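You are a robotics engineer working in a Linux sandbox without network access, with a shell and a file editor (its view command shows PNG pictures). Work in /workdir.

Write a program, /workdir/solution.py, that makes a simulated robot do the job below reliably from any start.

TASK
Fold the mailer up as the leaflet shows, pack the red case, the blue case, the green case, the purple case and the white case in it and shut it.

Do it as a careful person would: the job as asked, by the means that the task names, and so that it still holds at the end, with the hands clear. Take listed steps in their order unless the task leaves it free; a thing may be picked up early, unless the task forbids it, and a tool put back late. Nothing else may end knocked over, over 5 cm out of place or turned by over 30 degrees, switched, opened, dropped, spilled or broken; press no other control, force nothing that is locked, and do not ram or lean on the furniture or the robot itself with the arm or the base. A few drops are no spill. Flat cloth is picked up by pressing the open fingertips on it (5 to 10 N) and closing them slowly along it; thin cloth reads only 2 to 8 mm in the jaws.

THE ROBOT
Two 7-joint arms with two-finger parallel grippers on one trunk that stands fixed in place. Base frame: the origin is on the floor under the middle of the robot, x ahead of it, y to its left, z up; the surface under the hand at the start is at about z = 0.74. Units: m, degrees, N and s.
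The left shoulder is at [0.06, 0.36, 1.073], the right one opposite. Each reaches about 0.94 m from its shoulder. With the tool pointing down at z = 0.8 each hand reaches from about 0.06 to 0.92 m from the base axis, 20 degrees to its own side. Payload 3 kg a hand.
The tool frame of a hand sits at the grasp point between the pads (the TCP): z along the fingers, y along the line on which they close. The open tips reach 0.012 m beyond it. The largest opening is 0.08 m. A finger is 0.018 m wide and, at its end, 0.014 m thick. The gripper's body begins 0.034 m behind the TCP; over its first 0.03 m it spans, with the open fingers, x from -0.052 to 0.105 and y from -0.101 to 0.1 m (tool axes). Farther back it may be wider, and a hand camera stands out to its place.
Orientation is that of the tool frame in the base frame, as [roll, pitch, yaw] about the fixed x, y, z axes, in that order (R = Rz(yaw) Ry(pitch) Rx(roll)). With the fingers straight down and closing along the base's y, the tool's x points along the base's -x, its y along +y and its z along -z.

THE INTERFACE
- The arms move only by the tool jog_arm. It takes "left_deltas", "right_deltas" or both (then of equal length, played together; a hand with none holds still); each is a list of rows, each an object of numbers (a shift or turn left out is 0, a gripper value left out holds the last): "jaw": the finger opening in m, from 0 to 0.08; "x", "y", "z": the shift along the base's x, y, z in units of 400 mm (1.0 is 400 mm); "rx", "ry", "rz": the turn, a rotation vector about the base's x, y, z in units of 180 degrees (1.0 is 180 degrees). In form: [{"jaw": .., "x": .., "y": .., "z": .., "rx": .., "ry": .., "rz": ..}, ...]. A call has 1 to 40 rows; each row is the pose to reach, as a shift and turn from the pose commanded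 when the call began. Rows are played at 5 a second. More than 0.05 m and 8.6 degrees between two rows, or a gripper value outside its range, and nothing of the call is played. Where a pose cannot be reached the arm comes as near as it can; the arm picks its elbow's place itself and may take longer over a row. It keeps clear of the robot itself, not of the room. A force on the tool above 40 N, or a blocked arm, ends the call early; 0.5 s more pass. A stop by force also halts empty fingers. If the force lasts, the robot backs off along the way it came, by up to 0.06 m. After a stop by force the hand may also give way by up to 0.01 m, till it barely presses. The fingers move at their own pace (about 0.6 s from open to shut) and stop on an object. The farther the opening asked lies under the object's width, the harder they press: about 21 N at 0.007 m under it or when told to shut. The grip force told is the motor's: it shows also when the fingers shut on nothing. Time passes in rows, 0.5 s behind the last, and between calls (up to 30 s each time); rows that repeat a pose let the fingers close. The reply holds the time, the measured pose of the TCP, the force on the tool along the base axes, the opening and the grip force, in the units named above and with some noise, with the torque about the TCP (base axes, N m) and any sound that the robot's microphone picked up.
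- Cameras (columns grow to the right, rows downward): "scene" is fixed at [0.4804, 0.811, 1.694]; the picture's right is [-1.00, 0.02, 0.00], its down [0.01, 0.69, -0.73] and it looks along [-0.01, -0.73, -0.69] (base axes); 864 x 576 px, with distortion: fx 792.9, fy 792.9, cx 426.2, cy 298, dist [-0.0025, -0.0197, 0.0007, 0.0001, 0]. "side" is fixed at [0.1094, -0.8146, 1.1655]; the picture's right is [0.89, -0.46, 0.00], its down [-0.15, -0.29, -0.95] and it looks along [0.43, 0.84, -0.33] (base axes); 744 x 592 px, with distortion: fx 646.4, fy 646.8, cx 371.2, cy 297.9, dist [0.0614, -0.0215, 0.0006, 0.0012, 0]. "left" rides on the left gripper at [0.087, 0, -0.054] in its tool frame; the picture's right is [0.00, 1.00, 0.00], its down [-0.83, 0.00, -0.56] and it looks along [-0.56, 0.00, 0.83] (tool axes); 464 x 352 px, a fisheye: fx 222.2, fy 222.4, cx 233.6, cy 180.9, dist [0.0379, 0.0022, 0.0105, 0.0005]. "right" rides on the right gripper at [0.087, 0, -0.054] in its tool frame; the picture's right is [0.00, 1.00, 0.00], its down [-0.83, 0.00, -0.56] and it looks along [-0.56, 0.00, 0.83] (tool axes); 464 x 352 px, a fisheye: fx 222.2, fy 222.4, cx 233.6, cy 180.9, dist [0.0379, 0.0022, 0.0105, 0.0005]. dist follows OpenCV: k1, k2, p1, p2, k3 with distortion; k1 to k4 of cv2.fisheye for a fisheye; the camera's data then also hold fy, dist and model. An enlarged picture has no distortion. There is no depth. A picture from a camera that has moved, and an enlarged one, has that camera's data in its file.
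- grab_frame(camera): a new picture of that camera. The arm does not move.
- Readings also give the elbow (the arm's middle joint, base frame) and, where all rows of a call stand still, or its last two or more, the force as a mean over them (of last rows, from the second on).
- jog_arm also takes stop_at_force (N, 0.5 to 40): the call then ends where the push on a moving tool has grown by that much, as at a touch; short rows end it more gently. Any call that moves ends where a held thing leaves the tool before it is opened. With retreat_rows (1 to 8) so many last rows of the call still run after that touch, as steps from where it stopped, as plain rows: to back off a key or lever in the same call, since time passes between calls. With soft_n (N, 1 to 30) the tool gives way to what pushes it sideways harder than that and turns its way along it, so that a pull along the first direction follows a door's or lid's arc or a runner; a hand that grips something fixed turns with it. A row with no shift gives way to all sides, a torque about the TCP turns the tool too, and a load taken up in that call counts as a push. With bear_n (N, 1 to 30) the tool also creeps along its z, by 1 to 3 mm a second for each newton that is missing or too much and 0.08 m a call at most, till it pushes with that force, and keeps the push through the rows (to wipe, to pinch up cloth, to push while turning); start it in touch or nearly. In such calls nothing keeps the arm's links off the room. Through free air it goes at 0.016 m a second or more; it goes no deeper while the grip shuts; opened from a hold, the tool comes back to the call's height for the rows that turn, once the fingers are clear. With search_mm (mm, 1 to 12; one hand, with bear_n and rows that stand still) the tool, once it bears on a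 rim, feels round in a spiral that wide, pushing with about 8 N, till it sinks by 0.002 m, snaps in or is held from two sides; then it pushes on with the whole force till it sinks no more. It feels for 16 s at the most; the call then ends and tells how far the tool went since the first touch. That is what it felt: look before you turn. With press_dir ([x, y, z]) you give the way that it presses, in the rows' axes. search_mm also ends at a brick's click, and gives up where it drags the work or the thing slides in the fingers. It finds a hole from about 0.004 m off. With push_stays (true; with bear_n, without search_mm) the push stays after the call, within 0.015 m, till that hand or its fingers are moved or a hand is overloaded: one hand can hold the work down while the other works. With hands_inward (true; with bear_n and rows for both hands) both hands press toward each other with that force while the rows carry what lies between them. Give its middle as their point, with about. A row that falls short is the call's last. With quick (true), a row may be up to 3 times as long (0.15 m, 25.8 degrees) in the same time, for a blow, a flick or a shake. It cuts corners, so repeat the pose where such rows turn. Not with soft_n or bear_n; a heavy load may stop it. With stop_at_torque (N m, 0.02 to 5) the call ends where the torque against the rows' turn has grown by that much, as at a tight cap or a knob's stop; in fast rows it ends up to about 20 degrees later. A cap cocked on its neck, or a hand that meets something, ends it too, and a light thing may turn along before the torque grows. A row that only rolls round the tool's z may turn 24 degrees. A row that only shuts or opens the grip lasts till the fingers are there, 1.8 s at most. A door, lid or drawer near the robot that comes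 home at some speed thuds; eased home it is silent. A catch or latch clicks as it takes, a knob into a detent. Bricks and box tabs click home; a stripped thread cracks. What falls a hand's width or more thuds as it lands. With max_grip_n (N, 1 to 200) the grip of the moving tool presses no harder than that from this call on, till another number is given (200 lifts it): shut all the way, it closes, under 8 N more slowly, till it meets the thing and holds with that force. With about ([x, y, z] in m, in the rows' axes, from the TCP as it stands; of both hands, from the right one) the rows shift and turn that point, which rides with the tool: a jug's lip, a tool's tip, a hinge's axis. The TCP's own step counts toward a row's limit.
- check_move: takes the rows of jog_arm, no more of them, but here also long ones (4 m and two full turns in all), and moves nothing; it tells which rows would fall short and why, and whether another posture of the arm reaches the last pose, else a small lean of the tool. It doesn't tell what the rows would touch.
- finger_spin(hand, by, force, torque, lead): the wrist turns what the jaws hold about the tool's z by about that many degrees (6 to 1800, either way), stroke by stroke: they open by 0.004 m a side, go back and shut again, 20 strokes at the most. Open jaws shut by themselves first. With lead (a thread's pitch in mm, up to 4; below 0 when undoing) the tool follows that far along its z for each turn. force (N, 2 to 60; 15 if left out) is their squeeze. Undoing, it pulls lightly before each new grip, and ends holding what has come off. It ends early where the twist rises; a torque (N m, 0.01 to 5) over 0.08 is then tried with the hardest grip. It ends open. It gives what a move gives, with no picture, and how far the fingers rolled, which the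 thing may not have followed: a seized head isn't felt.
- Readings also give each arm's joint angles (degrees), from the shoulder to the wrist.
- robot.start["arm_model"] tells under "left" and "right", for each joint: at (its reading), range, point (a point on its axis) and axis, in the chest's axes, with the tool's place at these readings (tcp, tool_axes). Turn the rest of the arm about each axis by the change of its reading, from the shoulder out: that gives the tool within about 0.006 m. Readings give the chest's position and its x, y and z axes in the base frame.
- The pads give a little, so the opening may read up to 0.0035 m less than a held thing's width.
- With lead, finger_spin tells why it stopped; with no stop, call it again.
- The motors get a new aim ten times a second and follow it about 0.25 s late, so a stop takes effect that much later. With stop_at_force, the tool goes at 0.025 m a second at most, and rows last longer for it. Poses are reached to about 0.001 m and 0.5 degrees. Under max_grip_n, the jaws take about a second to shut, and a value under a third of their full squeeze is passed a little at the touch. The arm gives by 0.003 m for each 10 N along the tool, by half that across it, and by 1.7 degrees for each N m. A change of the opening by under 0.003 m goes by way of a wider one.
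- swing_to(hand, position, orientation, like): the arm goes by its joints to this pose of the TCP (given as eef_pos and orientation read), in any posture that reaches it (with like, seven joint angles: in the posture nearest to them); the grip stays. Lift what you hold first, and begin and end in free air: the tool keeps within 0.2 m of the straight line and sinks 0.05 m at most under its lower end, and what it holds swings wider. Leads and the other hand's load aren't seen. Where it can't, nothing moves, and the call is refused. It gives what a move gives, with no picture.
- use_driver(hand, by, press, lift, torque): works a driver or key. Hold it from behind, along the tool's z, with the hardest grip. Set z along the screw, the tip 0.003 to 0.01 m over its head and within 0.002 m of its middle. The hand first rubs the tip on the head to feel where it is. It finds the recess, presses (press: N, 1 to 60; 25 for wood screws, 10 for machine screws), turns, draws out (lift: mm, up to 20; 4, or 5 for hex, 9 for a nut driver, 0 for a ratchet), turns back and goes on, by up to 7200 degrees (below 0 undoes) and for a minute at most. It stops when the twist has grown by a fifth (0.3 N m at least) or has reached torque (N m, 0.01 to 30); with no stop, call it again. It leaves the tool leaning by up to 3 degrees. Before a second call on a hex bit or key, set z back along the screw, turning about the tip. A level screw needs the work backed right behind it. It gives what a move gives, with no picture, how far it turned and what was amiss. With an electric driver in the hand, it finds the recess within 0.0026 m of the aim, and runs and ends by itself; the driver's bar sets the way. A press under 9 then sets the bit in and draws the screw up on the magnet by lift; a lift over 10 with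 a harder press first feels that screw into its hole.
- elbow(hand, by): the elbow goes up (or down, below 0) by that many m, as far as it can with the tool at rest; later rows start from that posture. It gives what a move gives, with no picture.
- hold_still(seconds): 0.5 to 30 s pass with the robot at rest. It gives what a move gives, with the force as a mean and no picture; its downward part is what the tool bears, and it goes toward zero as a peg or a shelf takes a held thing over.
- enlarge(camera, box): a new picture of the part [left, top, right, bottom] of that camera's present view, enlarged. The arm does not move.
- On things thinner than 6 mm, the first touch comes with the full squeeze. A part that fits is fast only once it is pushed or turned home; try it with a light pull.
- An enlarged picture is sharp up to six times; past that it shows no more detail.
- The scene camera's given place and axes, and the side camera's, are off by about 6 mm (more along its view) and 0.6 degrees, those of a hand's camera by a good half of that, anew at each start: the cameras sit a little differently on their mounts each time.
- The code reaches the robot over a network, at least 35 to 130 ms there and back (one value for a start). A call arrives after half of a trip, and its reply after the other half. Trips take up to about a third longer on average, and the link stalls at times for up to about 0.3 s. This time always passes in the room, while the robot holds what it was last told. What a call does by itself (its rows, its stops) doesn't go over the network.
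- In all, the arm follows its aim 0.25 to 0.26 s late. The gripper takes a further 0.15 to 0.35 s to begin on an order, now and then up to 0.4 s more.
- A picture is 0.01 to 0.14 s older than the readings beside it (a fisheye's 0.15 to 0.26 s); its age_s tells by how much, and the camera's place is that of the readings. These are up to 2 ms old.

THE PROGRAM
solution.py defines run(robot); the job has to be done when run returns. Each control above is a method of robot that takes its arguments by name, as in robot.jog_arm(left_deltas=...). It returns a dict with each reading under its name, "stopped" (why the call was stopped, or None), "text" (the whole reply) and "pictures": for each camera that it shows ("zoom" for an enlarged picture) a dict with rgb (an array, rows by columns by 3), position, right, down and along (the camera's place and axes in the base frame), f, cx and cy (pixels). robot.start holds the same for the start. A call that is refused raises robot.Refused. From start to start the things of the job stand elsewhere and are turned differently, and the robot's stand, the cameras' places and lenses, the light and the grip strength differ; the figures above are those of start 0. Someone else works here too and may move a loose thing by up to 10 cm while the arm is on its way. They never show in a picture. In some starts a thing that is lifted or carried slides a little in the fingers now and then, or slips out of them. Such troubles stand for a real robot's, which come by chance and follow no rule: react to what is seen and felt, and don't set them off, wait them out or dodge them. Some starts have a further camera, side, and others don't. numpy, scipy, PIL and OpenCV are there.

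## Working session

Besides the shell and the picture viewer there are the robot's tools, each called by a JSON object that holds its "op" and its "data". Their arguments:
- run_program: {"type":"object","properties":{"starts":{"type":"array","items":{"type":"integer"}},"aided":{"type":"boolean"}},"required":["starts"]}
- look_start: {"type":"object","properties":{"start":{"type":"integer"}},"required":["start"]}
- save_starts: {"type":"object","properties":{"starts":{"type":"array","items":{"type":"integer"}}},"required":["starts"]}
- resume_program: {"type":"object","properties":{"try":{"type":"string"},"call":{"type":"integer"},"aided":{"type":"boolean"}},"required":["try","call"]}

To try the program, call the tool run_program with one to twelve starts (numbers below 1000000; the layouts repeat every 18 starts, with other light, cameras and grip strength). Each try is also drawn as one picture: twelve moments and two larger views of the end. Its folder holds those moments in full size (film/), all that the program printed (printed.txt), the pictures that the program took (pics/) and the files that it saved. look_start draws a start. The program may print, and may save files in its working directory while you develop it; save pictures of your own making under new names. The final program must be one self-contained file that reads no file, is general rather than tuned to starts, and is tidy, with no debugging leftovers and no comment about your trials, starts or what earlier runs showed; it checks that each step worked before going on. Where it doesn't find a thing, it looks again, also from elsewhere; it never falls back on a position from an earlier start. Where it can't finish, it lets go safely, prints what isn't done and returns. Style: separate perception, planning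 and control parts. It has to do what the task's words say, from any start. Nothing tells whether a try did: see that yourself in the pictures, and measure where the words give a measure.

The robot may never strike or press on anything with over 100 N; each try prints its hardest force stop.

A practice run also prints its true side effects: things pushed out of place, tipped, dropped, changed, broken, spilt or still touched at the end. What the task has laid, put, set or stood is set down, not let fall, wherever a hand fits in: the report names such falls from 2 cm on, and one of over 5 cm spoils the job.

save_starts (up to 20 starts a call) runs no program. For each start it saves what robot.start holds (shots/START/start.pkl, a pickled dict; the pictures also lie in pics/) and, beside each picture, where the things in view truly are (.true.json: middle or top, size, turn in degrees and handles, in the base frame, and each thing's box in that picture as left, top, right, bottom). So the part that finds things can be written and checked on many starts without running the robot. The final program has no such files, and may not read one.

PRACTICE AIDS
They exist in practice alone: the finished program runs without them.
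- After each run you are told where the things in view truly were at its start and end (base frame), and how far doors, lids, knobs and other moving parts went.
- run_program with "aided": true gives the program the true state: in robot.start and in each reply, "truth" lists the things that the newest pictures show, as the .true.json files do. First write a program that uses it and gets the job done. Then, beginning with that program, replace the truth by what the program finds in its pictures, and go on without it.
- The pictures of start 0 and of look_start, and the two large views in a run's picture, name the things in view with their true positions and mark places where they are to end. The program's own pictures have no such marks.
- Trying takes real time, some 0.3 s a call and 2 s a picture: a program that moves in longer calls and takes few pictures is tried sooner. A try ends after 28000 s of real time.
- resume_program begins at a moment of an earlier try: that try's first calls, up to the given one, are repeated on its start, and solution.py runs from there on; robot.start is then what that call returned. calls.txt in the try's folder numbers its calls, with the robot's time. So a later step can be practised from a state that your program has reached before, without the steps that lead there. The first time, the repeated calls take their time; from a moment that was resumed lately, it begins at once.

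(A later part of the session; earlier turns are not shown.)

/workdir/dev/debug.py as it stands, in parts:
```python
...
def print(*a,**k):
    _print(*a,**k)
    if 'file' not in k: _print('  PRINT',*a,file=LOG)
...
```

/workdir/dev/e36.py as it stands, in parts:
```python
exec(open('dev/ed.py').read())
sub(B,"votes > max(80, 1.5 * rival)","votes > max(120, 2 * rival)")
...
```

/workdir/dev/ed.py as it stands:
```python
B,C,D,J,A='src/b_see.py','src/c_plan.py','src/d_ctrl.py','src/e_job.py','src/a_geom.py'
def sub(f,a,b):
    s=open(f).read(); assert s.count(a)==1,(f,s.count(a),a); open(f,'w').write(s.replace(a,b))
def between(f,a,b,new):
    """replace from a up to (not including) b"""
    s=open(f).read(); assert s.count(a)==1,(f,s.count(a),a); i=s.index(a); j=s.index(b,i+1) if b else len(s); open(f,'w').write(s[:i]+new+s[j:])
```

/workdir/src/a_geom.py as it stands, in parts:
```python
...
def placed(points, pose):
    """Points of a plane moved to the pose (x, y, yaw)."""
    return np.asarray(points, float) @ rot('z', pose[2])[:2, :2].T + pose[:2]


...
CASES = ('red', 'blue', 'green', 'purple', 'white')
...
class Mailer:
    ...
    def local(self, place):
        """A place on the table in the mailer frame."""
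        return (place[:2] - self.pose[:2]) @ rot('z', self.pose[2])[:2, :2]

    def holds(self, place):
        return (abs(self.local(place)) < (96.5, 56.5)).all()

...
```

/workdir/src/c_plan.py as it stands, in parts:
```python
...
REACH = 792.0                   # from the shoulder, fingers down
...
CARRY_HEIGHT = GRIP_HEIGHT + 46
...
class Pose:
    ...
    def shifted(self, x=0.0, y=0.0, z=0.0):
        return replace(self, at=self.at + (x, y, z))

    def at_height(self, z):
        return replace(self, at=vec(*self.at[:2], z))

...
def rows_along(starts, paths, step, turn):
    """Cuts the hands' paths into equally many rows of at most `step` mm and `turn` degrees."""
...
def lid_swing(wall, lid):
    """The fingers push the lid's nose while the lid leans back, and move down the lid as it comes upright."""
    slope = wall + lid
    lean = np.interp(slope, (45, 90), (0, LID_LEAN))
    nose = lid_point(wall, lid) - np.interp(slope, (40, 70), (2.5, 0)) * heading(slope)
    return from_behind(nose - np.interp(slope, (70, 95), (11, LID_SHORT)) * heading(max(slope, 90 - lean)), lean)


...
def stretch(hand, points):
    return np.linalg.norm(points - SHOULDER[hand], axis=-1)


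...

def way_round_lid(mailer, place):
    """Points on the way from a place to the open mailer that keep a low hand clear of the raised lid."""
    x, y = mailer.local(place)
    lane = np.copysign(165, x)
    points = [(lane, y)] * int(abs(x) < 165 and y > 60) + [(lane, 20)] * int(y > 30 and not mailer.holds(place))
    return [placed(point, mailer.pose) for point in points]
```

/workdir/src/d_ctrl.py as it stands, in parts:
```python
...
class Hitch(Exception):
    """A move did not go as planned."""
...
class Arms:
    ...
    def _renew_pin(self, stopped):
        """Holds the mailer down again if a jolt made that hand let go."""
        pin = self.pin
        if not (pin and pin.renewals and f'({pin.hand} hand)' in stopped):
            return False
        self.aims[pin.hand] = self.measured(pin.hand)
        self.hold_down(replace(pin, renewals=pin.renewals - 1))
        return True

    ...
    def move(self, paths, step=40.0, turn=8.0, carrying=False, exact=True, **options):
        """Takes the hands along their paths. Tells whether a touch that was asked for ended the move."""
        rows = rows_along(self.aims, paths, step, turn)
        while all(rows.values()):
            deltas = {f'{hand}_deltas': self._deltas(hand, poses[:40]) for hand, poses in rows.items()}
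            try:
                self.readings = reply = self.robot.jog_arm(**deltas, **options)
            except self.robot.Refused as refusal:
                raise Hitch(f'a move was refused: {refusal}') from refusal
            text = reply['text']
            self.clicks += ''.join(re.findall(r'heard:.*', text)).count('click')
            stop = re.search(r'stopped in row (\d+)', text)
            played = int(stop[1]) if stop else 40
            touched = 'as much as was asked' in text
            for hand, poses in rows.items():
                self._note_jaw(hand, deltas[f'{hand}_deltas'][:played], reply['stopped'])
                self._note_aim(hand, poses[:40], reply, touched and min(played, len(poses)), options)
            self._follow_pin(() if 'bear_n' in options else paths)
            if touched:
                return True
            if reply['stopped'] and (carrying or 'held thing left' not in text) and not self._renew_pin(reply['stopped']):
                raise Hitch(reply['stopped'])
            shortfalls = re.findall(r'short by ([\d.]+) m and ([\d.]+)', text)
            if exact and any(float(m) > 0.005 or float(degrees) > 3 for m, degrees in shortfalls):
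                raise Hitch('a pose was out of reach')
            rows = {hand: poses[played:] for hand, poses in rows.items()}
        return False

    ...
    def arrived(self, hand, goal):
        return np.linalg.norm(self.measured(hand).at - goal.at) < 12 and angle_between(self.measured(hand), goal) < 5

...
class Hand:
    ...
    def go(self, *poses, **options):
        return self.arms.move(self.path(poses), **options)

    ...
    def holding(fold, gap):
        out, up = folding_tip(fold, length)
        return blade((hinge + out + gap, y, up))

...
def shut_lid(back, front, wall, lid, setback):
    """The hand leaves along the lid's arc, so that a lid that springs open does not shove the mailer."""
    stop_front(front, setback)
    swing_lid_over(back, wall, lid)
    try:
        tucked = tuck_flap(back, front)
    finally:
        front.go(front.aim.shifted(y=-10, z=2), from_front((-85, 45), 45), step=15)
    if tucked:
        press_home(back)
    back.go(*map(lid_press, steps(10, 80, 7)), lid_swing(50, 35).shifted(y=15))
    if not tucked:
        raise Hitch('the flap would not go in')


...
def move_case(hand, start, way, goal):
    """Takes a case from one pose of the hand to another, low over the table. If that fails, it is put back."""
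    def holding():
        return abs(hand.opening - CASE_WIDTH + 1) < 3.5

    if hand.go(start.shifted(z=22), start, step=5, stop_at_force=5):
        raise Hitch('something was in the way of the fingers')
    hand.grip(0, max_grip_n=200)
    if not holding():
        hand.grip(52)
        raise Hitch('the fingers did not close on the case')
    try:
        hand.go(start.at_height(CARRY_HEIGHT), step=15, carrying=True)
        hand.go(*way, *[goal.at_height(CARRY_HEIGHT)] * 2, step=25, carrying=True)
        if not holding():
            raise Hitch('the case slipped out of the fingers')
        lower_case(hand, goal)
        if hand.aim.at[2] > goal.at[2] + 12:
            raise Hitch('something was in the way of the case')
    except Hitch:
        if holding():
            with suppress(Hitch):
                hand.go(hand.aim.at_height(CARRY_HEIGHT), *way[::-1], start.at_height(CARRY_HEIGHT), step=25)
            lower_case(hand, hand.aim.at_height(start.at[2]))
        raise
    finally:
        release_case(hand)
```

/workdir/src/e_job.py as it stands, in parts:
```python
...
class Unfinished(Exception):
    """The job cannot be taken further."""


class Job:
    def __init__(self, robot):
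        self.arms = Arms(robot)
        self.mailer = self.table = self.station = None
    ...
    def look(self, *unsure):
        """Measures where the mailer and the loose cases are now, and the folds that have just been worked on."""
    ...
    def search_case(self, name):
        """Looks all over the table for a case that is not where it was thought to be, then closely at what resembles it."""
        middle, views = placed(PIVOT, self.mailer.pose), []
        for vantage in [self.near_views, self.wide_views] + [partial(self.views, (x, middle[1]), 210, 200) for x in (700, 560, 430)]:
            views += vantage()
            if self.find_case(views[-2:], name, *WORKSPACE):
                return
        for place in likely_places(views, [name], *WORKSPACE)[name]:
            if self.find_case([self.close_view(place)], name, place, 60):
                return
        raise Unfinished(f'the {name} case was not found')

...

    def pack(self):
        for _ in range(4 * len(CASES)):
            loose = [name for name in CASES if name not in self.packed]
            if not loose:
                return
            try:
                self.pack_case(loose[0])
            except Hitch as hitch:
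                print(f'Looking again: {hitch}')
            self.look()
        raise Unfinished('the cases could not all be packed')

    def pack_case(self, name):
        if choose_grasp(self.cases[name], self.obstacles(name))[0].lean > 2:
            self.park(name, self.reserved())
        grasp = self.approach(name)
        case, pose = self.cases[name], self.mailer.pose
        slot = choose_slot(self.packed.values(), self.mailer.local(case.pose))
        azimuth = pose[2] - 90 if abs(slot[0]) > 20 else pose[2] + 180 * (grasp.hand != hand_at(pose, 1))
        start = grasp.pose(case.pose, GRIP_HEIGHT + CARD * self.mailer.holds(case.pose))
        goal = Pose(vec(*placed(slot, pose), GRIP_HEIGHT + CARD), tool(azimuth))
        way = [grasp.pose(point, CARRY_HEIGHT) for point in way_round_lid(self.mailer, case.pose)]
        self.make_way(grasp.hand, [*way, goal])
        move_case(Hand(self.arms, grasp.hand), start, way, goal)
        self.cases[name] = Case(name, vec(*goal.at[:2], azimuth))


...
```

```bash
cd /workdir && cat > dev/e37.py <<'EOF'
exec(open('dev/ed.py').read())
between(C,'def way_round_lid(',None,'''def way_round_lid(mailer, place, hand):
    """Points on the way from a place to the open mailer that keep a low hand clear of the raised lid."""
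    x, y = mailer.local(place)
    lane = np.copysign(165, x)
    sideways = abs(x) < 165 and y > 60
    if sideways and y > 240 and stretch(hand, placed((lane, y), mailer.pose)) > REACH - 10:
        lane = min(lane, -lane, key=lambda lane: stretch(hand, placed((lane, y), mailer.pose)))
    points = [(lane, y)] * int(sideways) + [(lane, 20)] * int(y > 30 and not mailer.holds(place))
    return [placed(point, mailer.pose) for point in points]
''')
sub(J,'way_round_lid(self.mailer, case.pose)]','way_round_lid(self.mailer, case.pose, grasp.hand)]')
sub(D,'''        hand.go(start.at_height(CARRY_HEIGHT), step=15, carrying=True)
        hand.go(*way, *[goal.at_height(CARRY_HEIGHT)] * 2, step=25, carrying=True)
        if not holding():
            raise Hitch('the case slipped out of the fingers')
''','''        hand.go(start.at_height(CARRY_HEIGHT), step=15, carrying=True, exact=False)
        hand.go(*way, *[goal.at_height(CARRY_HEIGHT)] * 2, step=25, carrying=True, exact=False)
        if not holding():
            raise Hitch('the case slipped out of the fingers')
        if not hand.arms.arrived(hand.name, goal.at_height(CARRY_HEIGHT)):
            raise Hitch('a pose was out of reach')
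''')
sub(D,'''*way[::-1], start.at_height(CARRY_HEIGHT), step=25)''','''*way[::-1], start.at_height(CARRY_HEIGHT), step=25, exact=False)''')
sub(D,'''lid_swing(50, 35).shifted(y=15))''','''lid_swing(50, 35).shifted(y=15), exact=False)''')
sub(J,'''    """The job cannot be taken further."""
''','''    """The job cannot be taken further."""


class Missing(Unfinished):
    """A case does not show anywhere."""
''')
sub(J,"raise Unfinished(f'the {name} case was not found')","raise Missing(f'the {name} case was not found')")
between(J,'    def pack(self):','    def pack_case(','''    def pack(self):
        """A case that does not show is left till last, since it may lean on another one."""
        missed = []
        for _ in range(4 * len(CASES)):
            loose = [name for name in CASES if name not in self.packed]
            if not loose:
                return
            name = min(loose, key=missed.count)
            try:
                self.pack_case(name)
            except Missing:
                if name in missed:
                    raise
                missed.append(name)
            except Hitch as hitch:
                print(f'Looking again: {hitch}')
            self.look()
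        raise Unfinished('the cases could not all be packed')

''')
EOF
python3 dev/e37.py && cat dev/debug.py && ./mk dev 9
```

```text
# ---------------- development wrapper ----------------
import pickle, sys, base64, time, traceback
np.set_printoptions(precision=1, suppress=True, linewidth=220)
LOG=open('log.txt','w')
def log(*a): print(*a,file=LOG); LOG.flush()
TN={'front wall':'front wall','wall top':'wall top','inner wall':'inner wall','back wall':'back wall','lid':'lid','flap':'lid flap'}
for _s,_w in ((1,'right'),(-1,'left')):
    TN.update({f'side{_s:+}':_w+' side',f'front ear{_s:+}':_w+' front ear',f'back ear{_s:+}':_w+' back ear',f'wing{_s:+}':_w+' lid wing'})
def short(n): return ''.join(w[0] for w in n.replace('+1','').replace('-1','').split())+('+' if '+' in n else '-' if '-' in n else '')
class Spy:
    def __init__(s,robot,n=0):
        s.r=robot; s.Refused=robot.Refused; s.n=n; s.T={}; s.now={}; s.job=None; s.last={}; s.t=0
        s.start=robot.start
        if 'left_eef_pos' not in s.start: s.start=robot.hold_still(seconds=.5); s.n+=1
        s.take(s.start)
    def take(s,r):
        s.now={t['name']:t for t in r.get('truth') or []}; s.T.update(s.now); s.t=r.get('time',s.t)
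    def truth(s):
        m=s.T.get('mailer')
        if not m: return None
        return Mailer(vec(*np.array(m['centre'][:2])*1000,m['yaw']),{k:s.T['mailer '+v]['now'] for k,v in TN.items() if 'mailer '+v in s.T})
    def __getattr__(s,name):
        def call(**kw):
            r=getattr(s.r,name)(**kw); s.n+=1; s.take(r)
            if 'time' not in r: return r
            f=sys._getframe(1); names=[]; fr=None
            while f:
                c=f.f_code.co_name; o=f.f_locals.get('self')
                if isinstance(o,Hand) and fr is None: fr=o.frame
                if c not in ('move','go','run','attempt','call','<lambda>','action') and f.f_code.co_filename==Job.look.__code__.co_filename: names.append(c)
                f=f.f_back
            fr=fr or (Frame(s.job.mailer.pose) if s.job and s.job.mailer else Frame())
            o=f"{s.n} {s.t:.0f}s {'<'.join(names[:2])}"
            for h in SHOULDER:
                if h+'_deltas' in kw or np.linalg.norm(r[h+'_wrist_force'])>2.5:
                    p=fr.turn.T@(np.array(r[h+'_eef_pos'])*1000-TABLE_Z*UP-fr.origin); F=fr.turn.T@np.array(r.get(h+'_mean force',r[h+'_wrist_force']))
                    o+=f" |{h[0]} {p[0]:.0f},{p[1]:.1f},{p[2]:.1f} F{F[0]:.0f},{F[1]:.0f},{F[2]:.0f} j{r[h+'_opening']*1000:.1f}/{r[h+'_grasp_force']:.0f}" if h+'_deltas' in kw else f" |{h[0]} y{p[1]:.1f} F{np.linalg.norm(F):.0f}"
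            if 'move_case' in names:
                h=[h for h in SHOULDER if h+'_deltas' in kw][0]; tcp=np.array(r[h+'_eef_pos'])*1000; R=Rotation.from_euler('xyz',r[h+'_orientation'],degrees=True).as_matrix()
                cs=[t for n_,t in s.T.items() if n_.endswith(' case')]
                if cs:
                    t=min(cs,key=lambda t:np.linalg.norm(np.array(t['centre'])*1000-tcp)); o+=f" {t['name'][0]}{((np.array(t['centre'])*1000-tcp)@R).round().astype(int)} t{t.get('tilt')}"
            if name=='swing_to' or 'other arm' in r['text']: o+=' J'+str([np.round(r[h+'_joint angles']).astype(int).tolist() for h in SHOULDER])
            m=s.truth()
            if m:
                ch={k:v for k,v in m.folds.items() if abs(v-s.last.get(k,0))>=2}; s.last.update(ch)
                o+=' | '+' '.join(f'{short(k)}={v:.0f}' for k,v in ch.items())
                if 'pose' not in s.last or np.abs(wrap(m.pose-s.last['pose'])).max()>1.5 or abs(s.T['mailer']['tilt']-s.last['tilt'])>1.5:
                    s.last['pose']=m.pose; s.last['tilt']=s.T['mailer']['tilt']; q=fr.turn.T@(vec(*m.pose[:2],0)-fr.origin); o+=f" M{q[0]:.1f},{q[1]:.1f},{m.pose[2]:.0f} t{s.last['tilt']}"
            extra=[l.replace('out of reach, approached as far as the arm can','OOR').replace('the force on the tool passed its limit','passed its').replace('(the readings are from after the stop); the commanded pose is now the measured one','')[:130] for l in r['text'].split('\n') if l.strip() and not l.startswith(('left_','right_','time:','chest','left joints','right joints','stops so far'))]
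            extra=[re.sub(r'stopped in row (\d+) .*held thing left.*',r'LEFT\1',l) for l in extra]; extra=['touch' if 'as much as was asked' in l else l for l in extra]
            log(o,*extra); return r
        return call
    def snap(s,name,cam='side',at=(0,0,30),size=300):
        try: c=s.r.grab_frame(camera=cam)['pictures'][cam]
        except s.Refused: cam='scene'; c=s.r.grab_frame(camera=cam)['pictures'][cam]
        m=s.truth() or s.job.mailer; d=vec(*placed(at[:2],m.pose),at[2]+TABLE_Z)/1000-c['position']; z=d@c['along']
        u=c['cx']+c['f']*(d@c['right'])/z; v=c['cy']+c['f']*(d@c['down'])/z
        H,W=c['rgb'].shape[:2]; w=c['f']*size/2000/z; hh=w*H/W; u=np.clip(u,w,W-w); v=np.clip(v,hh,H-hh)
        im=np.ascontiguousarray(s.r.enlarge(camera=cam,box=[int(u-w),int(v-hh),int(u+w),int(v+hh)])['pictures']['zoom']['rgb'][...,::-1]); s.n+=2
        cv2.putText(im,name,(5,22),0,0.7,(0,255,255),2); cv2.imwrite(f's_{s.n:03d}.png',im)
TRUE_FOLDS=False; SPY=None; VIEWS=[]
_view=Arms.view
def view(self,hand):
    v=_view(self,hand); VIEWS.append(dict(n=SPY.n,hand=hand,pic={k:x for k,x in v.picture.items()},opening=self.opening(hand),mount=v.mount,grey=v.grey,T=dict(SPY.T),guess=SPY.job.mailer and (SPY.job.mailer.pose,SPY.job.mailer.folds))); return v
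Arms.view=view
_refit=refit_mailer
def refit_mailer(views,guess,unsure,turn):
    t=time.process_time(); f=_refit(views,guess,unsure,turn); m=SPY.truth(); o=f'  FIT {len(views)}v matched {f.matched:.2f} cpu {time.process_time()-t:.1f}'
    if m: o+=f' err {wrap(f.mailer.pose-m.pose)} '+' '.join(f"{short(k)}={v:.0f}/{m.folds.get(k,-99):.0f}" for k,v in f.mailer.folds.items() if k in unsure or abs(v-m.folds.get(k,0))>6)
    else: o+=f' {f.mailer.pose} '+' '.join(f"{short(k)}={f.mailer.folds[k]:.0f}" for k in unsure)
    if m and TRUE_FOLDS: f.mailer.folds.update({k:max(0,m.folds[k]) for k in f.mailer.folds if k in m.folds}); f.matched=max(f.matched,.61)
    log(o); return f
_find=find_cases
def find_cases(views,names,centre,reach,*a,**k):
    F=_find(views,names,centre,reach,*a,**k); o=''
    for n in names:
        t=SPY.T.get(n+' case'); c=F.get(n)
        if c is None:
            if len(views)!=2: o+=f' {n}:none'
        elif t:
            e=np.linalg.norm(c.pose[:2]-np.array(t['centre'][:2])*1000); a_=wrap(c.pose[2]-t['yaw'],90)
            if e>3 or abs(a_)>4 or len(views)==1: o+=f' {n}:{c.pose[:2].round()} m{c.merit:.2f} e{e:.1f} a{a_:.0f}'
    if o: log('  CASES',o)
    return F
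_print=print
def print(*a,**k):
    _print(*a,**k)
    if 'file' not in k: _print('  PRINT',*a,file=LOG)
def state(job):
    plain=lambda o:{k:v for k,v in vars(o).items()}
    t=job.table
    return dict(mailer=job.mailer and plain(job.mailer),cases={n:plain(c) for n,c in job.cases.items()},packed=dict(job.packed),
        table=t and (np.packbits(t.free),t.edge),mounts=job.arms.mounts,greys=job.arms.greys,n=SPY.n,
        rest={k:v for k,v in vars(job).items() if k not in ('arms','mailer','cases','packed','table')})
def restore(job,S):
    job.mailer=Mailer(**S['mailer']); job.cases={n:Case(**c) for n,c in S['cases'].items()}; job.packed=S['packed']
    g=Grid((200,-600),(1100,600),3.0); job.table=Table(g,np.unpackbits(S['table'][0])[:g.shape[0]*g.shape[1]].reshape(g.shape).astype(bool),S['table'][1])
    job.arms.mounts=S['mounts']; job.arms.greys=S['greys']; vars(job).update(S['rest'])
def run(robot):
    global SPY
    import zlib
    S=STATE and pickle.loads(zlib.decompress(base64.b64decode(STATE)))
    SPY=Spy(robot,S['n'] if S else 0); SPY.job=job=Job(SPY); states={}
    if S: restore(job,S)
    try:
        for k,(name,stage) in list(enumerate(job.stages()))[FIRST:LAST+1]:
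            states[k]=state(job); log(f'#### {k} {name} (call {SPY.n}, {SPY.t:.0f} s)'); stage()
            if k==0: log('  mailer',job.mailer.pose,'edge',job.table.edge,'station',job.station,'lead',lead_side(job.station))
        states[LAST+1]=state(job); log('#### END',SPY.n,f'{SPY.t:.0f} s')
    except (Unfinished,Hitch) as e:
        log('#### FAILED',e); print('FAILED',e); job.let_go()
    except Exception:
        log('#### CRASH',traceback.format_exc()); raise
    finally:
        pickle.dump(states,open('states.pkl','wb')); pickle.dump(VIEWS,open('views.pkl','wb'))
        m=SPY.truth()
        if m: log('  TRUE clicks',job.arms.clicks,' '.join(f'{short(k)}={v:.0f}' for k,v in m.folds.items()),'|',' '.join(f"{n[0]}{Frame(m.pose).from_table(Pose(np.array(SPY.T[n+' case']['centre'])*1000-740*UP,np.eye(3))).at.round()}" for n in CASES if n+' case' in SPY.T))
```

```bash
cd /workdir && sed -n 340,348p runs/080_start39/calls.txt | cut -c1-400; grep -h "OOR" runs/0[5-8]*/log.txt | sed 's/.*| *//' | sed 's/[0-9.]\+/N/g' | cut -c1-200 | sort | uniq -c | sort -rn | head -12
```

```text
340 842.4 s jog_arm
341 844.5 s jog_arm
342 846.0 s jog_arm
343 847.7 s jog_arm
344 853.3 s jog_arm
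345 855.0 s jog_arm
346 856.3 s jog_arm
347 857.7 s jog_arm
348 858.9 s jog_arm
     13 left hand OOR: row N (row N: joint N, N at its end (N is at the shoulder); short by N m and N degrees)
     10 right hand OOR: row N (row N: the arm is stretched; short by N m and N degrees)
      4 right hand OOR: row N (row N: joint N, N at its end (N is at the shoulder); short by N m and N degrees)
      4 left hand OOR: row N (row N: the arm is stretched; short by N m and N degrees)
      3 fe-=N left hand OOR: row N (row N: the arm would meet the other arm; short by N m and N degrees)
      2 left hand OOR: row N (row N: the arm would meet the other arm; short by N m and N degrees)
      1 wt=N fe+=N right hand OOR: row N (row N: the arm would meet the other arm; short by N m and N degrees)
      1 s-=N fe-=N left hand OOR: row N (row N: the arm would meet the other arm; short by N m and N degrees)
      1 right hand OOR: row N (row N: the arm would meet the robot's body; short by N m and N degrees)
      1 right hand OOR: row N (row N: the arm would meet the other arm; short by N m and N degrees)
      1 l=N f=N left hand OOR: row N (row N: the arm can't take that pose from this posture; short by N m and N degrees)
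      1 l=N f=N M-N,-N,-N tN left hand OOR: row N (row N: the arm can't take that pose from this posture; short by N m and N degrees)
```

```bash
cd /workdir && cp solution.py /tmp/keep.py && cat > solution.py <<'EOF'
import numpy as np
def run(robot):
    r=robot.start
    def go(pts):
        nonlocal r
        p=np.array(r['right_eef_pos']); rows=[]; last=p
        for q in pts:
            q=np.array(q); n=int(np.ceil(np.linalg.norm(q-last)/0.025))
            rows+=[dict(zip('xyz',map(float,(last+(q-last)*k/n-p)/0.4))) for k in range(1,n+1)]; last=q
        t=r['time']; r=robot.jog_arm(right_deltas=rows)
        print(len(rows),round(r['time']-t,1),r['right_eef_pos'],r['stopped'],[l for l in r['text'].split('\n') if not l.startswith(('left_','right_','chest','time'))])
    go([(0.75,-0.36,1.0)])
    for x in 0.86,0.875,0.885,0.895,0.92:
        go([(x,-0.36,1.0),(0.75,-0.36,1.0)])
        go([(0.75,-0.361,1.0)])
EOF
```

```text
(no output)
```

{"op": "run_program", "data": {"starts": [0], "aided": true}}

```text
start 0: the program ran to its end; ended at 21 s after 11 calls; force stops 0; side effects: none; picture: runs/081_start0/film.png
truly, at the start (base frame, m): mailer middle [0.489, -0.114, 0.741], turned -69.0 degrees; red case middle [0.492, 0.09, 0.753], turned -16.0 degrees; mailer inside top [0.49, -0.113, 0.743], turned -69.0 degrees; blue case middle [0.728, 0.063, 0.753], turned -87.0 degrees; green case middle [0.41, 0.102, 0.753], turned -126.0 degrees; purple case middle [0.701, -0.251, 0.753], turned 151.0 degrees; white case middle [0.586, -0.29, 0.753], turned -14.0 degrees; wooden cloth tray middle [0.564, -0.42, 0.76], turned -90.0 degrees; casting flask middle [0.734, 0.38, 0.816], turned 90.0 degrees; mailer right side middle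 [0.53, -0.221, 0.741], turned to 0.0 degrees (shut 90.0, open 0.0); mailer right front ear middle [0.459, -0.248, 0.741], turned to 0.0 degrees (shut 90.0, open 0.0); mailer right back ear middle [0.599, -0.194, 0.741], turned to 0.0 degrees (shut 90.0, open 0.0); mailer left lid wing middle [0.589, 0.037, 0.741], turned to 0.0 degrees (shut 90.0, open 0.0); claw ring pattern middle [0.561, 0.387, 0.766], turned -99.0 degrees; mailer right lid wing middle [0.664, -0.159, 0.741], turned to 0.0 degrees (shut 90.0, open 0.0); mailer left back ear middle [0.517, 0.02, 0.741], turned to 0.0 degrees (shut 90.0, open 0.0)
truly, at the end (base frame, m): mailer middle [0.489, -0.114, 0.741], turned -69.0 degrees; red case middle [0.492, 0.09, 0.753], turned -16.0 degrees; mailer inside top [0.49, -0.113, 0.743], turned -69.0 degrees; blue case middle [0.728, 0.063, 0.753], turned -87.0 degrees; green case middle [0.41, 0.102, 0.753], turned -126.0 degrees; purple case middle [0.701, -0.251, 0.753], turned 151.0 degrees; white case middle [0.586, -0.29, 0.753], turned -14.0 degrees; mailer leaflet middle [0.895, -0.148, 0.873], turned -94.0 degrees; wooden cloth tray middle [0.564, -0.42, 0.76], turned -90.0 degrees; casting flask middle [0.734, 0.38, 0.816], turned 90.0 degrees; mailer right lid wing middle [0.664, -0.159, 0.741], turned to 0.0 degrees (shut 90.0, open 0.0); mailer right back ear middle [0.599, -0.194, 0.741], turned to 0.0 degrees (shut 90.0, open 0.0); mailer left lid wing middle [0.589, 0.037, 0.741], turned to 0.0 degrees (shut 90.0, open 0.0); mailer right side middle [0.53, -0.221, 0.741], turned to 0.0 degrees (shut 90.0, open 0.0); claw ring pattern middle [0.561, 0.387, 0.766], turned -99.0 degrees; dark divider middle [0.771, -0.655, 0.767], turned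 -90.0 degrees
truly, parts that move: mailer right side turns from 90 (shut) to 0 (open) degrees: 0 at the start, 0 to 0 on the way, 0 at the end; mailer right front ear turns from 90 (shut) to 0 (open) degrees: 0 at the start, 0 to 0 on the way, 0 at the end; mailer right back ear turns from 90 (shut) to 0 (open) degrees: 0 at the start, 0 to 0 on the way, 0 at the end; mailer left lid wing turns from 90 (shut) to 0 (open) degrees: 0 at the start, 0 to 0 on the way, 0 at the end; mailer right lid wing turns from 90 (shut) to 0 (open) degrees: 0 at the start, 0 to 0 on the way, 0 at the end; mailer left back ear turns from 90 (shut) to 0 (open) degrees: 0 at the start, 0 to 0 on the way, 0 at the end; mailer lid flap turns from 90 (shut) to 0 (open) degrees: 0 at the start, 0 to 0 on the way, 0 at the end
9 2.4 [0.7505, -0.3612, 1.0] None ["right joints allow a turn about the tool's z of: [130.0, -220.0]"]
10 1.8 [0.8546, -0.3599, 0.9999] None ['right hand out of reach, approached as far as the arm can: row 5 (row 5: the arm is stretched; short by 0.005 m and 0.0 degrees)', "right joints allow a turn about the tool's z of: [120.0, -210.0]"]
5 2.5 [0.7507, -0.3605, 0.9997] None ["right joints allow a turn about the tool's z of: [130.0, -220.0]"]
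10 1.9 [0.8546, -0.36, 1.0006] None ['right hand out of reach, approached as far as the arm can: row 5 (row 5: the arm is stretched; short by 0.021 m and 0.0 degrees)', "right joints allow a turn about the tool's z of: [120.0, -210.0]"]
5 1.8 [0.7494, -0.3612, 0.9986] None ["right joints allow a turn about the tool's z of: [130.0, -220.0]"]
12 1.8 [0.8549, -0.3601, 1.0009] None ['right hand out of reach, approached as far as the arm can: row 5 (row 5: the arm is stretched; short by 0.008 m and 0.0 degrees)', "right joints allow a turn about the tool's z of: [120.0, -210.0]"]
5 1.8 [0.7498, -0.3608, 0.9983] None ["right joints allow a turn about the tool's z of: [130.0, -220.0]"]
12 1.8 [0.8544, -0.3601, 1.0005] None ['right hand out of reach, approached as far as the arm can: row 5 (row 5: the arm is stretched; short by 0.016 m and 0.0 degrees)', "right joints allow a turn about the tool's z of: [120.0, -210.0]"]
5 1.8 [0.7503, -0.3605, 0.9981] None ["right joints allow a turn about the tool's z of: [130.0, -220.0]"]
14 1.8 [0.8549, -0.3609, 1.0001] None ['right hand out of reach, approached as far as the arm can: row 5 (row 5: the arm is stretched; short by 0.016 m and 0.0 degrees)', "right joints allow a turn about the tool's z of: [120.0, -210.0]"]
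5 1.8 [0.7507, -0.3609, 1.001] None ["right joints allow a turn about the tool's z of: [130.0, -220.0]"]
```

```bash
cd /workdir && cat > dev/e38.py <<'EOF'
exec(open('dev/ed.py').read())
sub(D,'''        """Takes the hands along their paths. Tells whether a touch that was asked for ended the move."""
''','''        """Takes the hands along their paths. Tells whether a touch that was asked for ended the move.

        A move that need not be exact cuts across what lies a little out of reach, and ends quietly where the arm cannot follow."""
''')
sub(D,"stop = re.search(r'stopped in row (\\d+)', text)","stop = re.search(r'(?:stopped in|as the arm can:) row (\\d+)', text)")
between(D,"            shortfalls = re.findall(","        return False\n\n    def way_for","""            for distance, angle in re.findall(r'short by ([\\d.]+) m and ([\\d.]+)', text):
                if float(angle) > 3 or float(distance) > (0.005 if exact or 'stretched' not in text else 0.05):
                    if exact:
                        raise Hitch('a pose was out of reach')
                    return False
            rows = rows_along(self.aims, {hand: poses[played:] for hand, poses in rows.items()}, step, turn)
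""")
EOF
python3 dev/e38.py && ./mk dev 9 && sed -n '/def move(self/,/def way_for/p' src/d_ctrl.py
```

```text
    def move(self, paths, step=40.0, turn=8.0, carrying=False, exact=True, **options):
        """Takes the hands along their paths. Tells whether a touch that was asked for ended the move.

        A move that need not be exact cuts across what lies a little out of reach, and ends quietly where the arm cannot follow."""
        rows = rows_along(self.aims, paths, step, turn)
        while all(rows.values()):
            deltas = {f'{hand}_deltas': self._deltas(hand, poses[:40]) for hand, poses in rows.items()}
            try:
                self.readings = reply = self.robot.jog_arm(**deltas, **options)
            except self.robot.Refused as refusal:
                raise Hitch(f'a move was refused: {refusal}') from refusal
            text = reply['text']
            self.clicks += ''.join(re.findall(r'heard:.*', text)).count('click')
            stop = re.search(r'(?:stopped in|as the arm can:) row (\d+)', text)
            played = int(stop[1]) if stop else 40
            touched = 'as much as was asked' in text
            for hand, poses in rows.items():
                self._note_jaw(hand, deltas[f'{hand}_deltas'][:played], reply['stopped'])
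                self._note_aim(hand, poses[:40], reply, touched and min(played, len(poses)), options)
            self._follow_pin(() if 'bear_n' in options else paths)
            if touched:
                return True
            if reply['stopped'] and (carrying or 'held thing left' not in text) and not self._renew_pin(reply['stopped']):
                raise Hitch(reply['stopped'])
            for distance, angle in re.findall(r'short by ([\d.]+) m and ([\d.]+)', text):
                if float(angle) > 3 or float(distance) > (0.005 if exact or 'stretched' not in text else 0.05):
                    if exact:
                        raise Hitch('a pose was out of reach')
                    return False
            rows = rows_along(self.aims, {hand: poses[played:] for hand, poses in rows.items()}, step, turn)
        return False

    def way_for(self, hand, poses):
```

{"op": "run_program", "data": {"starts": [39,40,41,61], "aided": true}}

```text
start 39: the program ran to its end; ended at 923 s after 377 calls; force stops 0; side effects: none; picture: runs/082_start39/film.png
truly, at the start (base frame, m): mailer middle [0.48, 0.032, 0.741], turned 105.0 degrees; red case middle [0.535, 0.22, 0.753], turned 174.0 degrees; mailer inside top [0.478, 0.031, 0.743], turned 105.0 degrees; blue case middle [0.721, 0.056, 0.753], turned -71.0 degrees; green case middle [0.665, 0.14, 0.753], turned 166.0 degrees; purple case middle [0.594, -0.279, 0.753], turned 117.0 degrees; white case middle [0.696, -0.177, 0.753], turned -125.0 degrees; mailer left back ear middle [0.437, -0.098, 0.741], turned to 0.0 degrees (shut 90.0, open 0.0); mailer left side middle [0.509, -0.08, 0.741], turned to 0.0 degrees (shut 90.0, open 0.0); mailer right front ear middle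 [0.524, 0.162, 0.741], turned to 0.0 degrees (shut 90.0, open 0.0); mailer left lid wing middle [0.364, -0.108, 0.741], turned to 0.0 degrees (shut 90.0, open 0.0); mailer right side middle [0.451, 0.143, 0.741], turned to 0.0 degrees (shut 90.0, open 0.0); wooden cloth tray middle [0.564, -0.42, 0.76], turned -90.0 degrees; mailer left front ear middle [0.582, -0.06, 0.741], turned to -0.0 degrees (shut 90.0, open 0.0); claw ring pattern middle [0.561, 0.387, 0.766], turned -99.0 degrees; mailer right back ear middle [0.379, 0.124, 0.741], turned to 0.0 degrees (shut 90.0, open 0.0)
truly, at the end (base frame, m): mailer middle [0.44, -0.043, 0.741], turned -92.0 degrees; red case middle [0.469, 0.001, 0.756], turned -2.0 degrees; mailer inside top [0.441, -0.043, 0.743], turned -92.0 degrees; blue case middle [0.459, -0.091, 0.756], turned 87.0 degrees; green case middle [0.42, 0.003, 0.756], turned -91.0 degrees; purple case middle [0.417, -0.09, 0.756], turned -3.0 degrees; white case middle [0.444, -0.045, 0.756], turned 178.0 degrees; claw ring pattern middle [0.561, 0.387, 0.766], turned -99.0 degrees; claw ring pattern middle [0.561, 0.429, 0.766], turned -87.0 degrees; wooden cloth tray middle [0.564, -0.42, 0.76], turned -90.0 degrees; mailer right lid wing middle [0.442, -0.134, 0.763], turned to 95.4 degrees (shut 90.0, open 0.0); mailer right side middle [0.436, -0.139, 0.76], turned to 90.5 degrees (shut 90.0, open 0.0); mailer right back ear middle [0.491, -0.12, 0.76], turned to 89.2 degrees (shut 90.0, open 0.0); casting flask middle [0.734, 0.38, 0.816], turned 90.0 degrees; drilled block middle [0.584, 0.45, 0.747], turned -90.0 degrees; crest ring pattern middle [0.607, 0.513, 0.766], turned -83.0 degrees
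truly, parts that move: mailer left back ear turns from 90 (shut) to 0 (open) degrees: 0 at the start, -68.7 to 164.9 on the way, 89.3 at the end; mailer left side turns from 90 (shut) to 0 (open) degrees: 0 at the start, 0 to 157.3 on the way, 91.8 at the end; mailer right front ear turns from 90 (shut) to 0 (open) degrees: 0 at the start, -70.5 to 147.6 on the way, 89.5 at the end; mailer left lid wing turns from 90 (shut) to 0 (open) degrees: 0 at the start, 0 to 157.9 on the way, 93.8 at the end; mailer right side turns from 90 (shut) to 0 (open) degrees: 0 at the start, 0 to 157.8 on the way, 90.5 at the end; mailer left front ear turns from 90 (shut) to 0 (open) degrees: -0 at the start, -68.7 to 153.2 on the way, 89.5 at the end; mailer right back ear turns from 90 (shut) to 0 (open) degrees: 0 at the start, -70.5 to 161 on the way, 89.2 at the end; mailer inner wall turns from 90 (shut) to 0 (open) degrees: 0 at the start, 0 to 110.2 on the way, 99.2 at the end

start 40: the program ran to its end; ended at 1677 s after 848 calls; force stops 0; side effects: none; picture: runs/082_start40/film.png
truly, at the start (base frame, m): mailer middle [0.547, 0.011, 0.741], turned -76.0 degrees; red case middle [0.559, 0.287, 0.753], turned -109.0 degrees; mailer inside top [0.549, 0.012, 0.743], turned -76.0 degrees; blue case middle [0.748, 0.236, 0.753], turned 63.0 degrees; green case middle [0.633, 0.238, 0.753], turned -141.0 degrees; purple case middle [0.435, -0.18, 0.753], turned -25.0 degrees; white case middle [0.752, -0.123, 0.753], turned 8.0 degrees; mailer right side middle [0.575, -0.101, 0.741], turned to 0.0 degrees (shut 90.0, open 0.0); mailer right back ear middle [0.647, -0.083, 0.741], turned to 0.0 degrees (shut 90.0, open 0.0); wooden cloth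 tray middle [0.564, -0.32, 0.76], turned -90.0 degrees; mailer right front ear middle [0.501, -0.118, 0.741], turned to 0.0 degrees (shut 90.0, open 0.0); casting flask middle [0.734, 0.48, 0.816], turned 90.0 degrees; mailer right lid wing middle [0.716, -0.056, 0.741], turned to 0.0 degrees (shut 90.0, open 0.0); mailer left lid wing middle [0.666, 0.148, 0.741], turned to 0.0 degrees (shut 90.0, open 0.0); mailer left back ear middle [0.593, 0.14, 0.741], turned to 0.0 degrees (shut 90.0, open 0.0); claw ring pattern middle [0.561, 0.487, 0.766], turned -99.0 degrees
truly, at the end (base frame, m): mailer middle [0.426, -0.121, 0.741], turned -100.0 degrees; red case middle [0.46, -0.077, 0.756], turned -11.0 degrees; mailer inside top [0.428, -0.121, 0.743], turned -100.0 degrees; blue case middle [0.416, -0.068, 0.756], turned 80.0 degrees; green case middle [0.446, -0.173, 0.756], turned 170.0 degrees; purple case middle [0.424, -0.239, 0.753], turned -10.0 degrees; white case middle [0.752, -0.123, 0.753], turned 8.0 degrees; mailer right lid wing middle [0.544, -0.234, 0.789], turned to 94.5 degrees (shut 90.0, open 0.0); mailer left side middle [0.443, -0.027, 0.76], turned to 92.1 degrees (shut 90.0, open 0.0); mailer right back ear middle [0.469, -0.205, 0.76], turned to 81.3 degrees (shut 90.0, open 0.0); mailer left back ear middle [0.492, -0.057, 0.759], turned to 87.5 degrees (shut 90.0, open 0.0); mailer right side middle [0.41, -0.216, 0.76], turned to 89.8 degrees (shut 90.0, open 0.0); mailer left lid wing middle [0.575, -0.055, 0.789], turned to 95.3 degrees (shut 90.0, open 0.0); mailer left front ear middle [0.386, -0.04, 0.759], turned to 89.5 degrees (shut 90.0, open 0.0); mailer wall top middle [0.374, -0.112, 0.779], turned to 80.1 degrees (shut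 90.0, open 0.0); mailer right front ear middle [0.361, -0.185, 0.76], turned to 89.5 degrees (shut 90.0, open 0.0)
truly, parts that move: mailer right side turns from 90 (shut) to 0 (open) degrees: 0 at the start, 0 to 155.7 on the way, 89.8 at the end; mailer right back ear turns from 90 (shut) to 0 (open) degrees: 0 at the start, -63.8 to 142.7 on the way, 81.3 at the end; mailer right front ear turns from 90 (shut) to 0 (open) degrees: 0 at the start, -63.8 to 154.6 on the way, 89.5 at the end; mailer right lid wing turns from 90 (shut) to 0 (open) degrees: 0 at the start, -0.1 to 158.6 on the way, 94.5 at the end; mailer left lid wing turns from 90 (shut) to 0 (open) degrees: 0 at the start, 0 to 159.9 on the way, 95.3 at the end; mailer left back ear turns from 90 (shut) to 0 (open) degrees: 0 at the start, -68.4 to 152.3 on the way, 87.5 at the end; mailer left side turns from 90 (shut) to 0 (open) degrees: 0 at the start, 0 to 157.2 on the way, 92.1 at the end; mailer back wall turns from 90 (shut) to 0 (open) degrees: -0 at the start, -4.4 to 25.3 on the way, 22.9 at the end
Looking again: something was in the way of the case
Looking again: the purple case was not where it had been seen
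Looking again: the purple case was not where it had been seen
Looking again: the purple case was not where it had been seen
Looking again: the purple case was not where it had been seen
Looking again: the purple case was not where it had been seen
Looking again: the purple case was not where it had been seen
Looking again: the purple case was not where it had been seen
Looking again: the purple case was not where it had been seen
Looking again: the purple case was not where it had been seen
Looking again: the purple case was not where it had been seen
Looking again: the purple case was not where it had been seen
Looking again: the purple case was not where it had been seen
Looking again: the purple case was not where it had been seen
Looking again: the purple case was not where it had been seen
Looking again: the purple case was not where it had been seen
Looking again: the purple case was not where it had been seen
FAILED the cases could not all be packed

start 41: the program ran to its end; ended at 840 s after 362 calls; force stops 0; side effects: none; picture: runs/082_start41/film.png
truly, at the start (base frame, m): mailer middle [0.552, 0.009, 0.741], turned -86.0 degrees; red case middle [0.735, 0.208, 0.753], turned 70.0 degrees; mailer inside top [0.554, 0.009, 0.743], turned -86.0 degrees; blue case middle [0.522, 0.197, 0.753], turned -29.0 degrees; green case middle [0.445, 0.223, 0.753], turned -22.0 degrees; purple case middle [0.451, -0.19, 0.753], turned 71.0 degrees; white case middle [0.516, -0.168, 0.753], turned -169.0 degrees; wooden cloth tray middle [0.564, -0.32, 0.76], turned -90.0 degrees; mailer right side middle [0.559, -0.106, 0.741], turned to 0.0 degrees (shut 90.0, open 0.0); mailer right front ear middle [0.483, -0.11, 0.741], turned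 to 0.0 degrees (shut 90.0, open 0.0); mailer right back ear middle [0.634, -0.101, 0.741], turned to 0.0 degrees (shut 90.0, open 0.0); mailer left back ear middle [0.619, 0.129, 0.741], turned to 0.0 degrees (shut 90.0, open 0.0); mailer left side middle [0.544, 0.124, 0.741], turned to 0.0 degrees (shut 90.0, open 0.0); mailer left lid wing middle [0.692, 0.124, 0.741], turned to 0.0 degrees (shut 90.0, open 0.0); casting flask middle [0.734, 0.48, 0.816], turned 90.0 degrees; mailer left front ear middle [0.469, 0.119, 0.741], turned to 0.0 degrees (shut 90.0, open 0.0)
truly, at the end (base frame, m): mailer middle [0.443, 0.041, 0.741], turned -86.0 degrees; red case middle [0.467, 0.087, 0.756], turned 94.0 degrees; mailer inside top [0.445, 0.041, 0.743], turned -86.0 degrees; blue case middle [0.419, 0.083, 0.756], turned 95.0 degrees; green case middle [0.474, -0.005, 0.756], turned 4.0 degrees; purple case middle [0.43, -0.008, 0.756], turned 4.0 degrees; white case middle [0.449, 0.039, 0.756], turned -176.0 degrees; wooden cloth tray middle [0.564, -0.32, 0.76], turned -90.0 degrees; mailer left lid wing middle [0.442, 0.132, 0.764], turned to 94.2 degrees (shut 90.0, open 0.0); mailer left side middle [0.436, 0.136, 0.76], turned to 91.5 degrees (shut 90.0, open 0.0); claw ring pattern middle [0.561, 0.487, 0.766], turned -99.0 degrees; mailer left back ear middle [0.491, 0.119, 0.759], turned to 89.3 degrees (shut 90.0, open 0.0); mailer left front ear middle [0.385, 0.11, 0.759], turned to 89.5 degrees (shut 90.0, open 0.0); claw ring pattern middle [0.561, 0.529, 0.766], turned -87.0 degrees; casting flask middle [0.734, 0.48, 0.816], turned 90.0 degrees; mailer lid middle [0.451, 0.041, 0.777], turned to 95.5 degrees (shut 90.0, open 0.0)
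truly, parts that move: mailer right side turns from 90 (shut) to 0 (open) degrees: 0 at the start, 0 to 157.6 on the way, 90.5 at the end; mailer right front ear turns from 90 (shut) to 0 (open) degrees: 0 at the start, -69.7 to 147.2 on the way, 89.5 at the end; mailer right back ear turns from 90 (shut) to 0 (open) degrees: 0 at the start, -69.6 to 160.9 on the way, 89.2 at the end; mailer left back ear turns from 90 (shut) to 0 (open) degrees: 0 at the start, -69.2 to 149.7 on the way, 89.3 at the end; mailer left side turns from 90 (shut) to 0 (open) degrees: 0 at the start, 0 to 157.4 on the way, 91.5 at the end; mailer left lid wing turns from 90 (shut) to 0 (open) degrees: 0 at the start, 0 to 159.6 on the way, 94.2 at the end; mailer left front ear turns from 90 (shut) to 0 (open) degrees: 0 at the start, -69.3 to 151.8 on the way, 89.5 at the end; mailer right lid wing turns from 90 (shut) to 0 (open) degrees: 0 at the start, 0 to 160 on the way, 94.3 at the end

start 61: the program ran to its end; ended at 825 s after 350 calls; force stops 0; side effects: none; picture: runs/082_start61/film.png
truly, at the start (base frame, m): mailer middle [0.642, 0.082, 0.741], turned -83.0 degrees; red case middle [0.598, 0.284, 0.753], turned -169.0 degrees; mailer inside top [0.643, 0.083, 0.743], turned -83.0 degrees; blue case middle [0.788, 0.307, 0.753], turned 107.0 degrees; green case middle [0.861, 0.273, 0.753], turned 75.0 degrees; purple case middle [0.737, -0.12, 0.753], turned -52.0 degrees; white case middle [0.659, -0.12, 0.753], turned -176.0 degrees; mailer left front ear middle [0.553, 0.188, 0.741], turned to 0.0 degrees (shut 90.0, open 0.0); mailer left side middle [0.628, 0.197, 0.741], turned to 0.0 degrees (shut 90.0, open 0.0); mailer left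 back ear middle [0.702, 0.205, 0.741], turned to 0.0 degrees (shut 90.0, open 0.0); mailer inner wall middle [0.524, 0.068, 0.741], turned to -0.0 degrees (shut 90.0, open 0.0); mailer wall top middle [0.545, 0.071, 0.741], turned to -0.0 degrees (shut 90.0, open 0.0); mailer front wall middle [0.567, 0.074, 0.741], turned to -0.0 degrees (shut 90.0, open 0.0); mailer right front ear middle [0.58, -0.041, 0.741], turned to 0.0 degrees (shut 90.0, open 0.0); mailer left lid wing middle [0.776, 0.204, 0.741], turned to 0.0 degrees (shut 90.0, open 0.0); mailer back wall middle [0.716, 0.091, 0.741], turned to -0.0 degrees (shut 90.0, open 0.0)
truly, at the end (base frame, m): mailer middle [0.594, 0.083, 0.741], turned -91.0 degrees; red case middle [0.621, 0.13, 0.756], turned 180.0 degrees; mailer inside top [0.596, 0.083, 0.743], turned -91.0 degrees; blue case middle [0.576, 0.131, 0.756], turned 89.0 degrees; green case middle [0.621, 0.037, 0.756], turned 89.0 degrees; purple case middle [0.577, 0.039, 0.756], turned 179.0 degrees; white case middle [0.601, 0.084, 0.756], turned -91.0 degrees; mailer left front ear middle [0.542, 0.157, 0.76], turned to 89.5 degrees (shut 90.0, open 0.0); mailer left side middle [0.595, 0.18, 0.76], turned to 90.5 degrees (shut 90.0, open 0.0); mailer left lid wing middle [0.601, 0.175, 0.764], turned to 91.9 degrees (shut 90.0, open 0.0); mailer wall top middle [0.541, 0.084, 0.779], turned to 79.3 degrees (shut 90.0, open 0.0); mailer left back ear middle [0.648, 0.158, 0.76], turned to 89.2 degrees (shut 90.0, open 0.0); mailer inner wall middle [0.544, 0.084, 0.762], turned to 99.4 degrees (shut 90.0, open 0.0); mailer lid middle [0.602, 0.083, 0.777], turned to 95.4 degrees (shut 90.0, open 0.0); mailer front wall middle [0.537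, 0.084, 0.76], turned to 89.3 degrees (shut 90.0, open 0.0); mailer lid flap middle [0.549, 0.084, 0.761], turned to 83.7 degrees (shut 90.0, open 0.0)
truly, parts that move: mailer left front ear turns from 90 (shut) to 0 (open) degrees: 0 at the start, -64.4 to 148.1 on the way, 89.5 at the end; mailer left side turns from 90 (shut) to 0 (open) degrees: 0 at the start, 0 to 155.9 on the way, 90.5 at the end; mailer left back ear turns from 90 (shut) to 0 (open) degrees: 0 at the start, -64.4 to 157.1 on the way, 89.2 at the end; mailer inner wall turns from 90 (shut) to 0 (open) degrees: -0 at the start, -0 to 108.3 on the way, 99.4 at the end; mailer wall top turns from 90 (shut) to 0 (open) degrees: -0 at the start, -0 to 98.9 on the way, 79.3 at the end; mailer front wall turns from 90 (shut) to 0 (open) degrees: -0 at the start, -0 to 91.5 on the way, 89.3 at the end; mailer right front ear turns from 90 (shut) to 0 (open) degrees: 0 at the start, -58.5 to 151.5 on the way, 89.5 at the end; mailer left lid wing turns from 90 (shut) to 0 (open) degrees: 0 at the start, 0 to 155.5 on the way, 91.9 at the end
```

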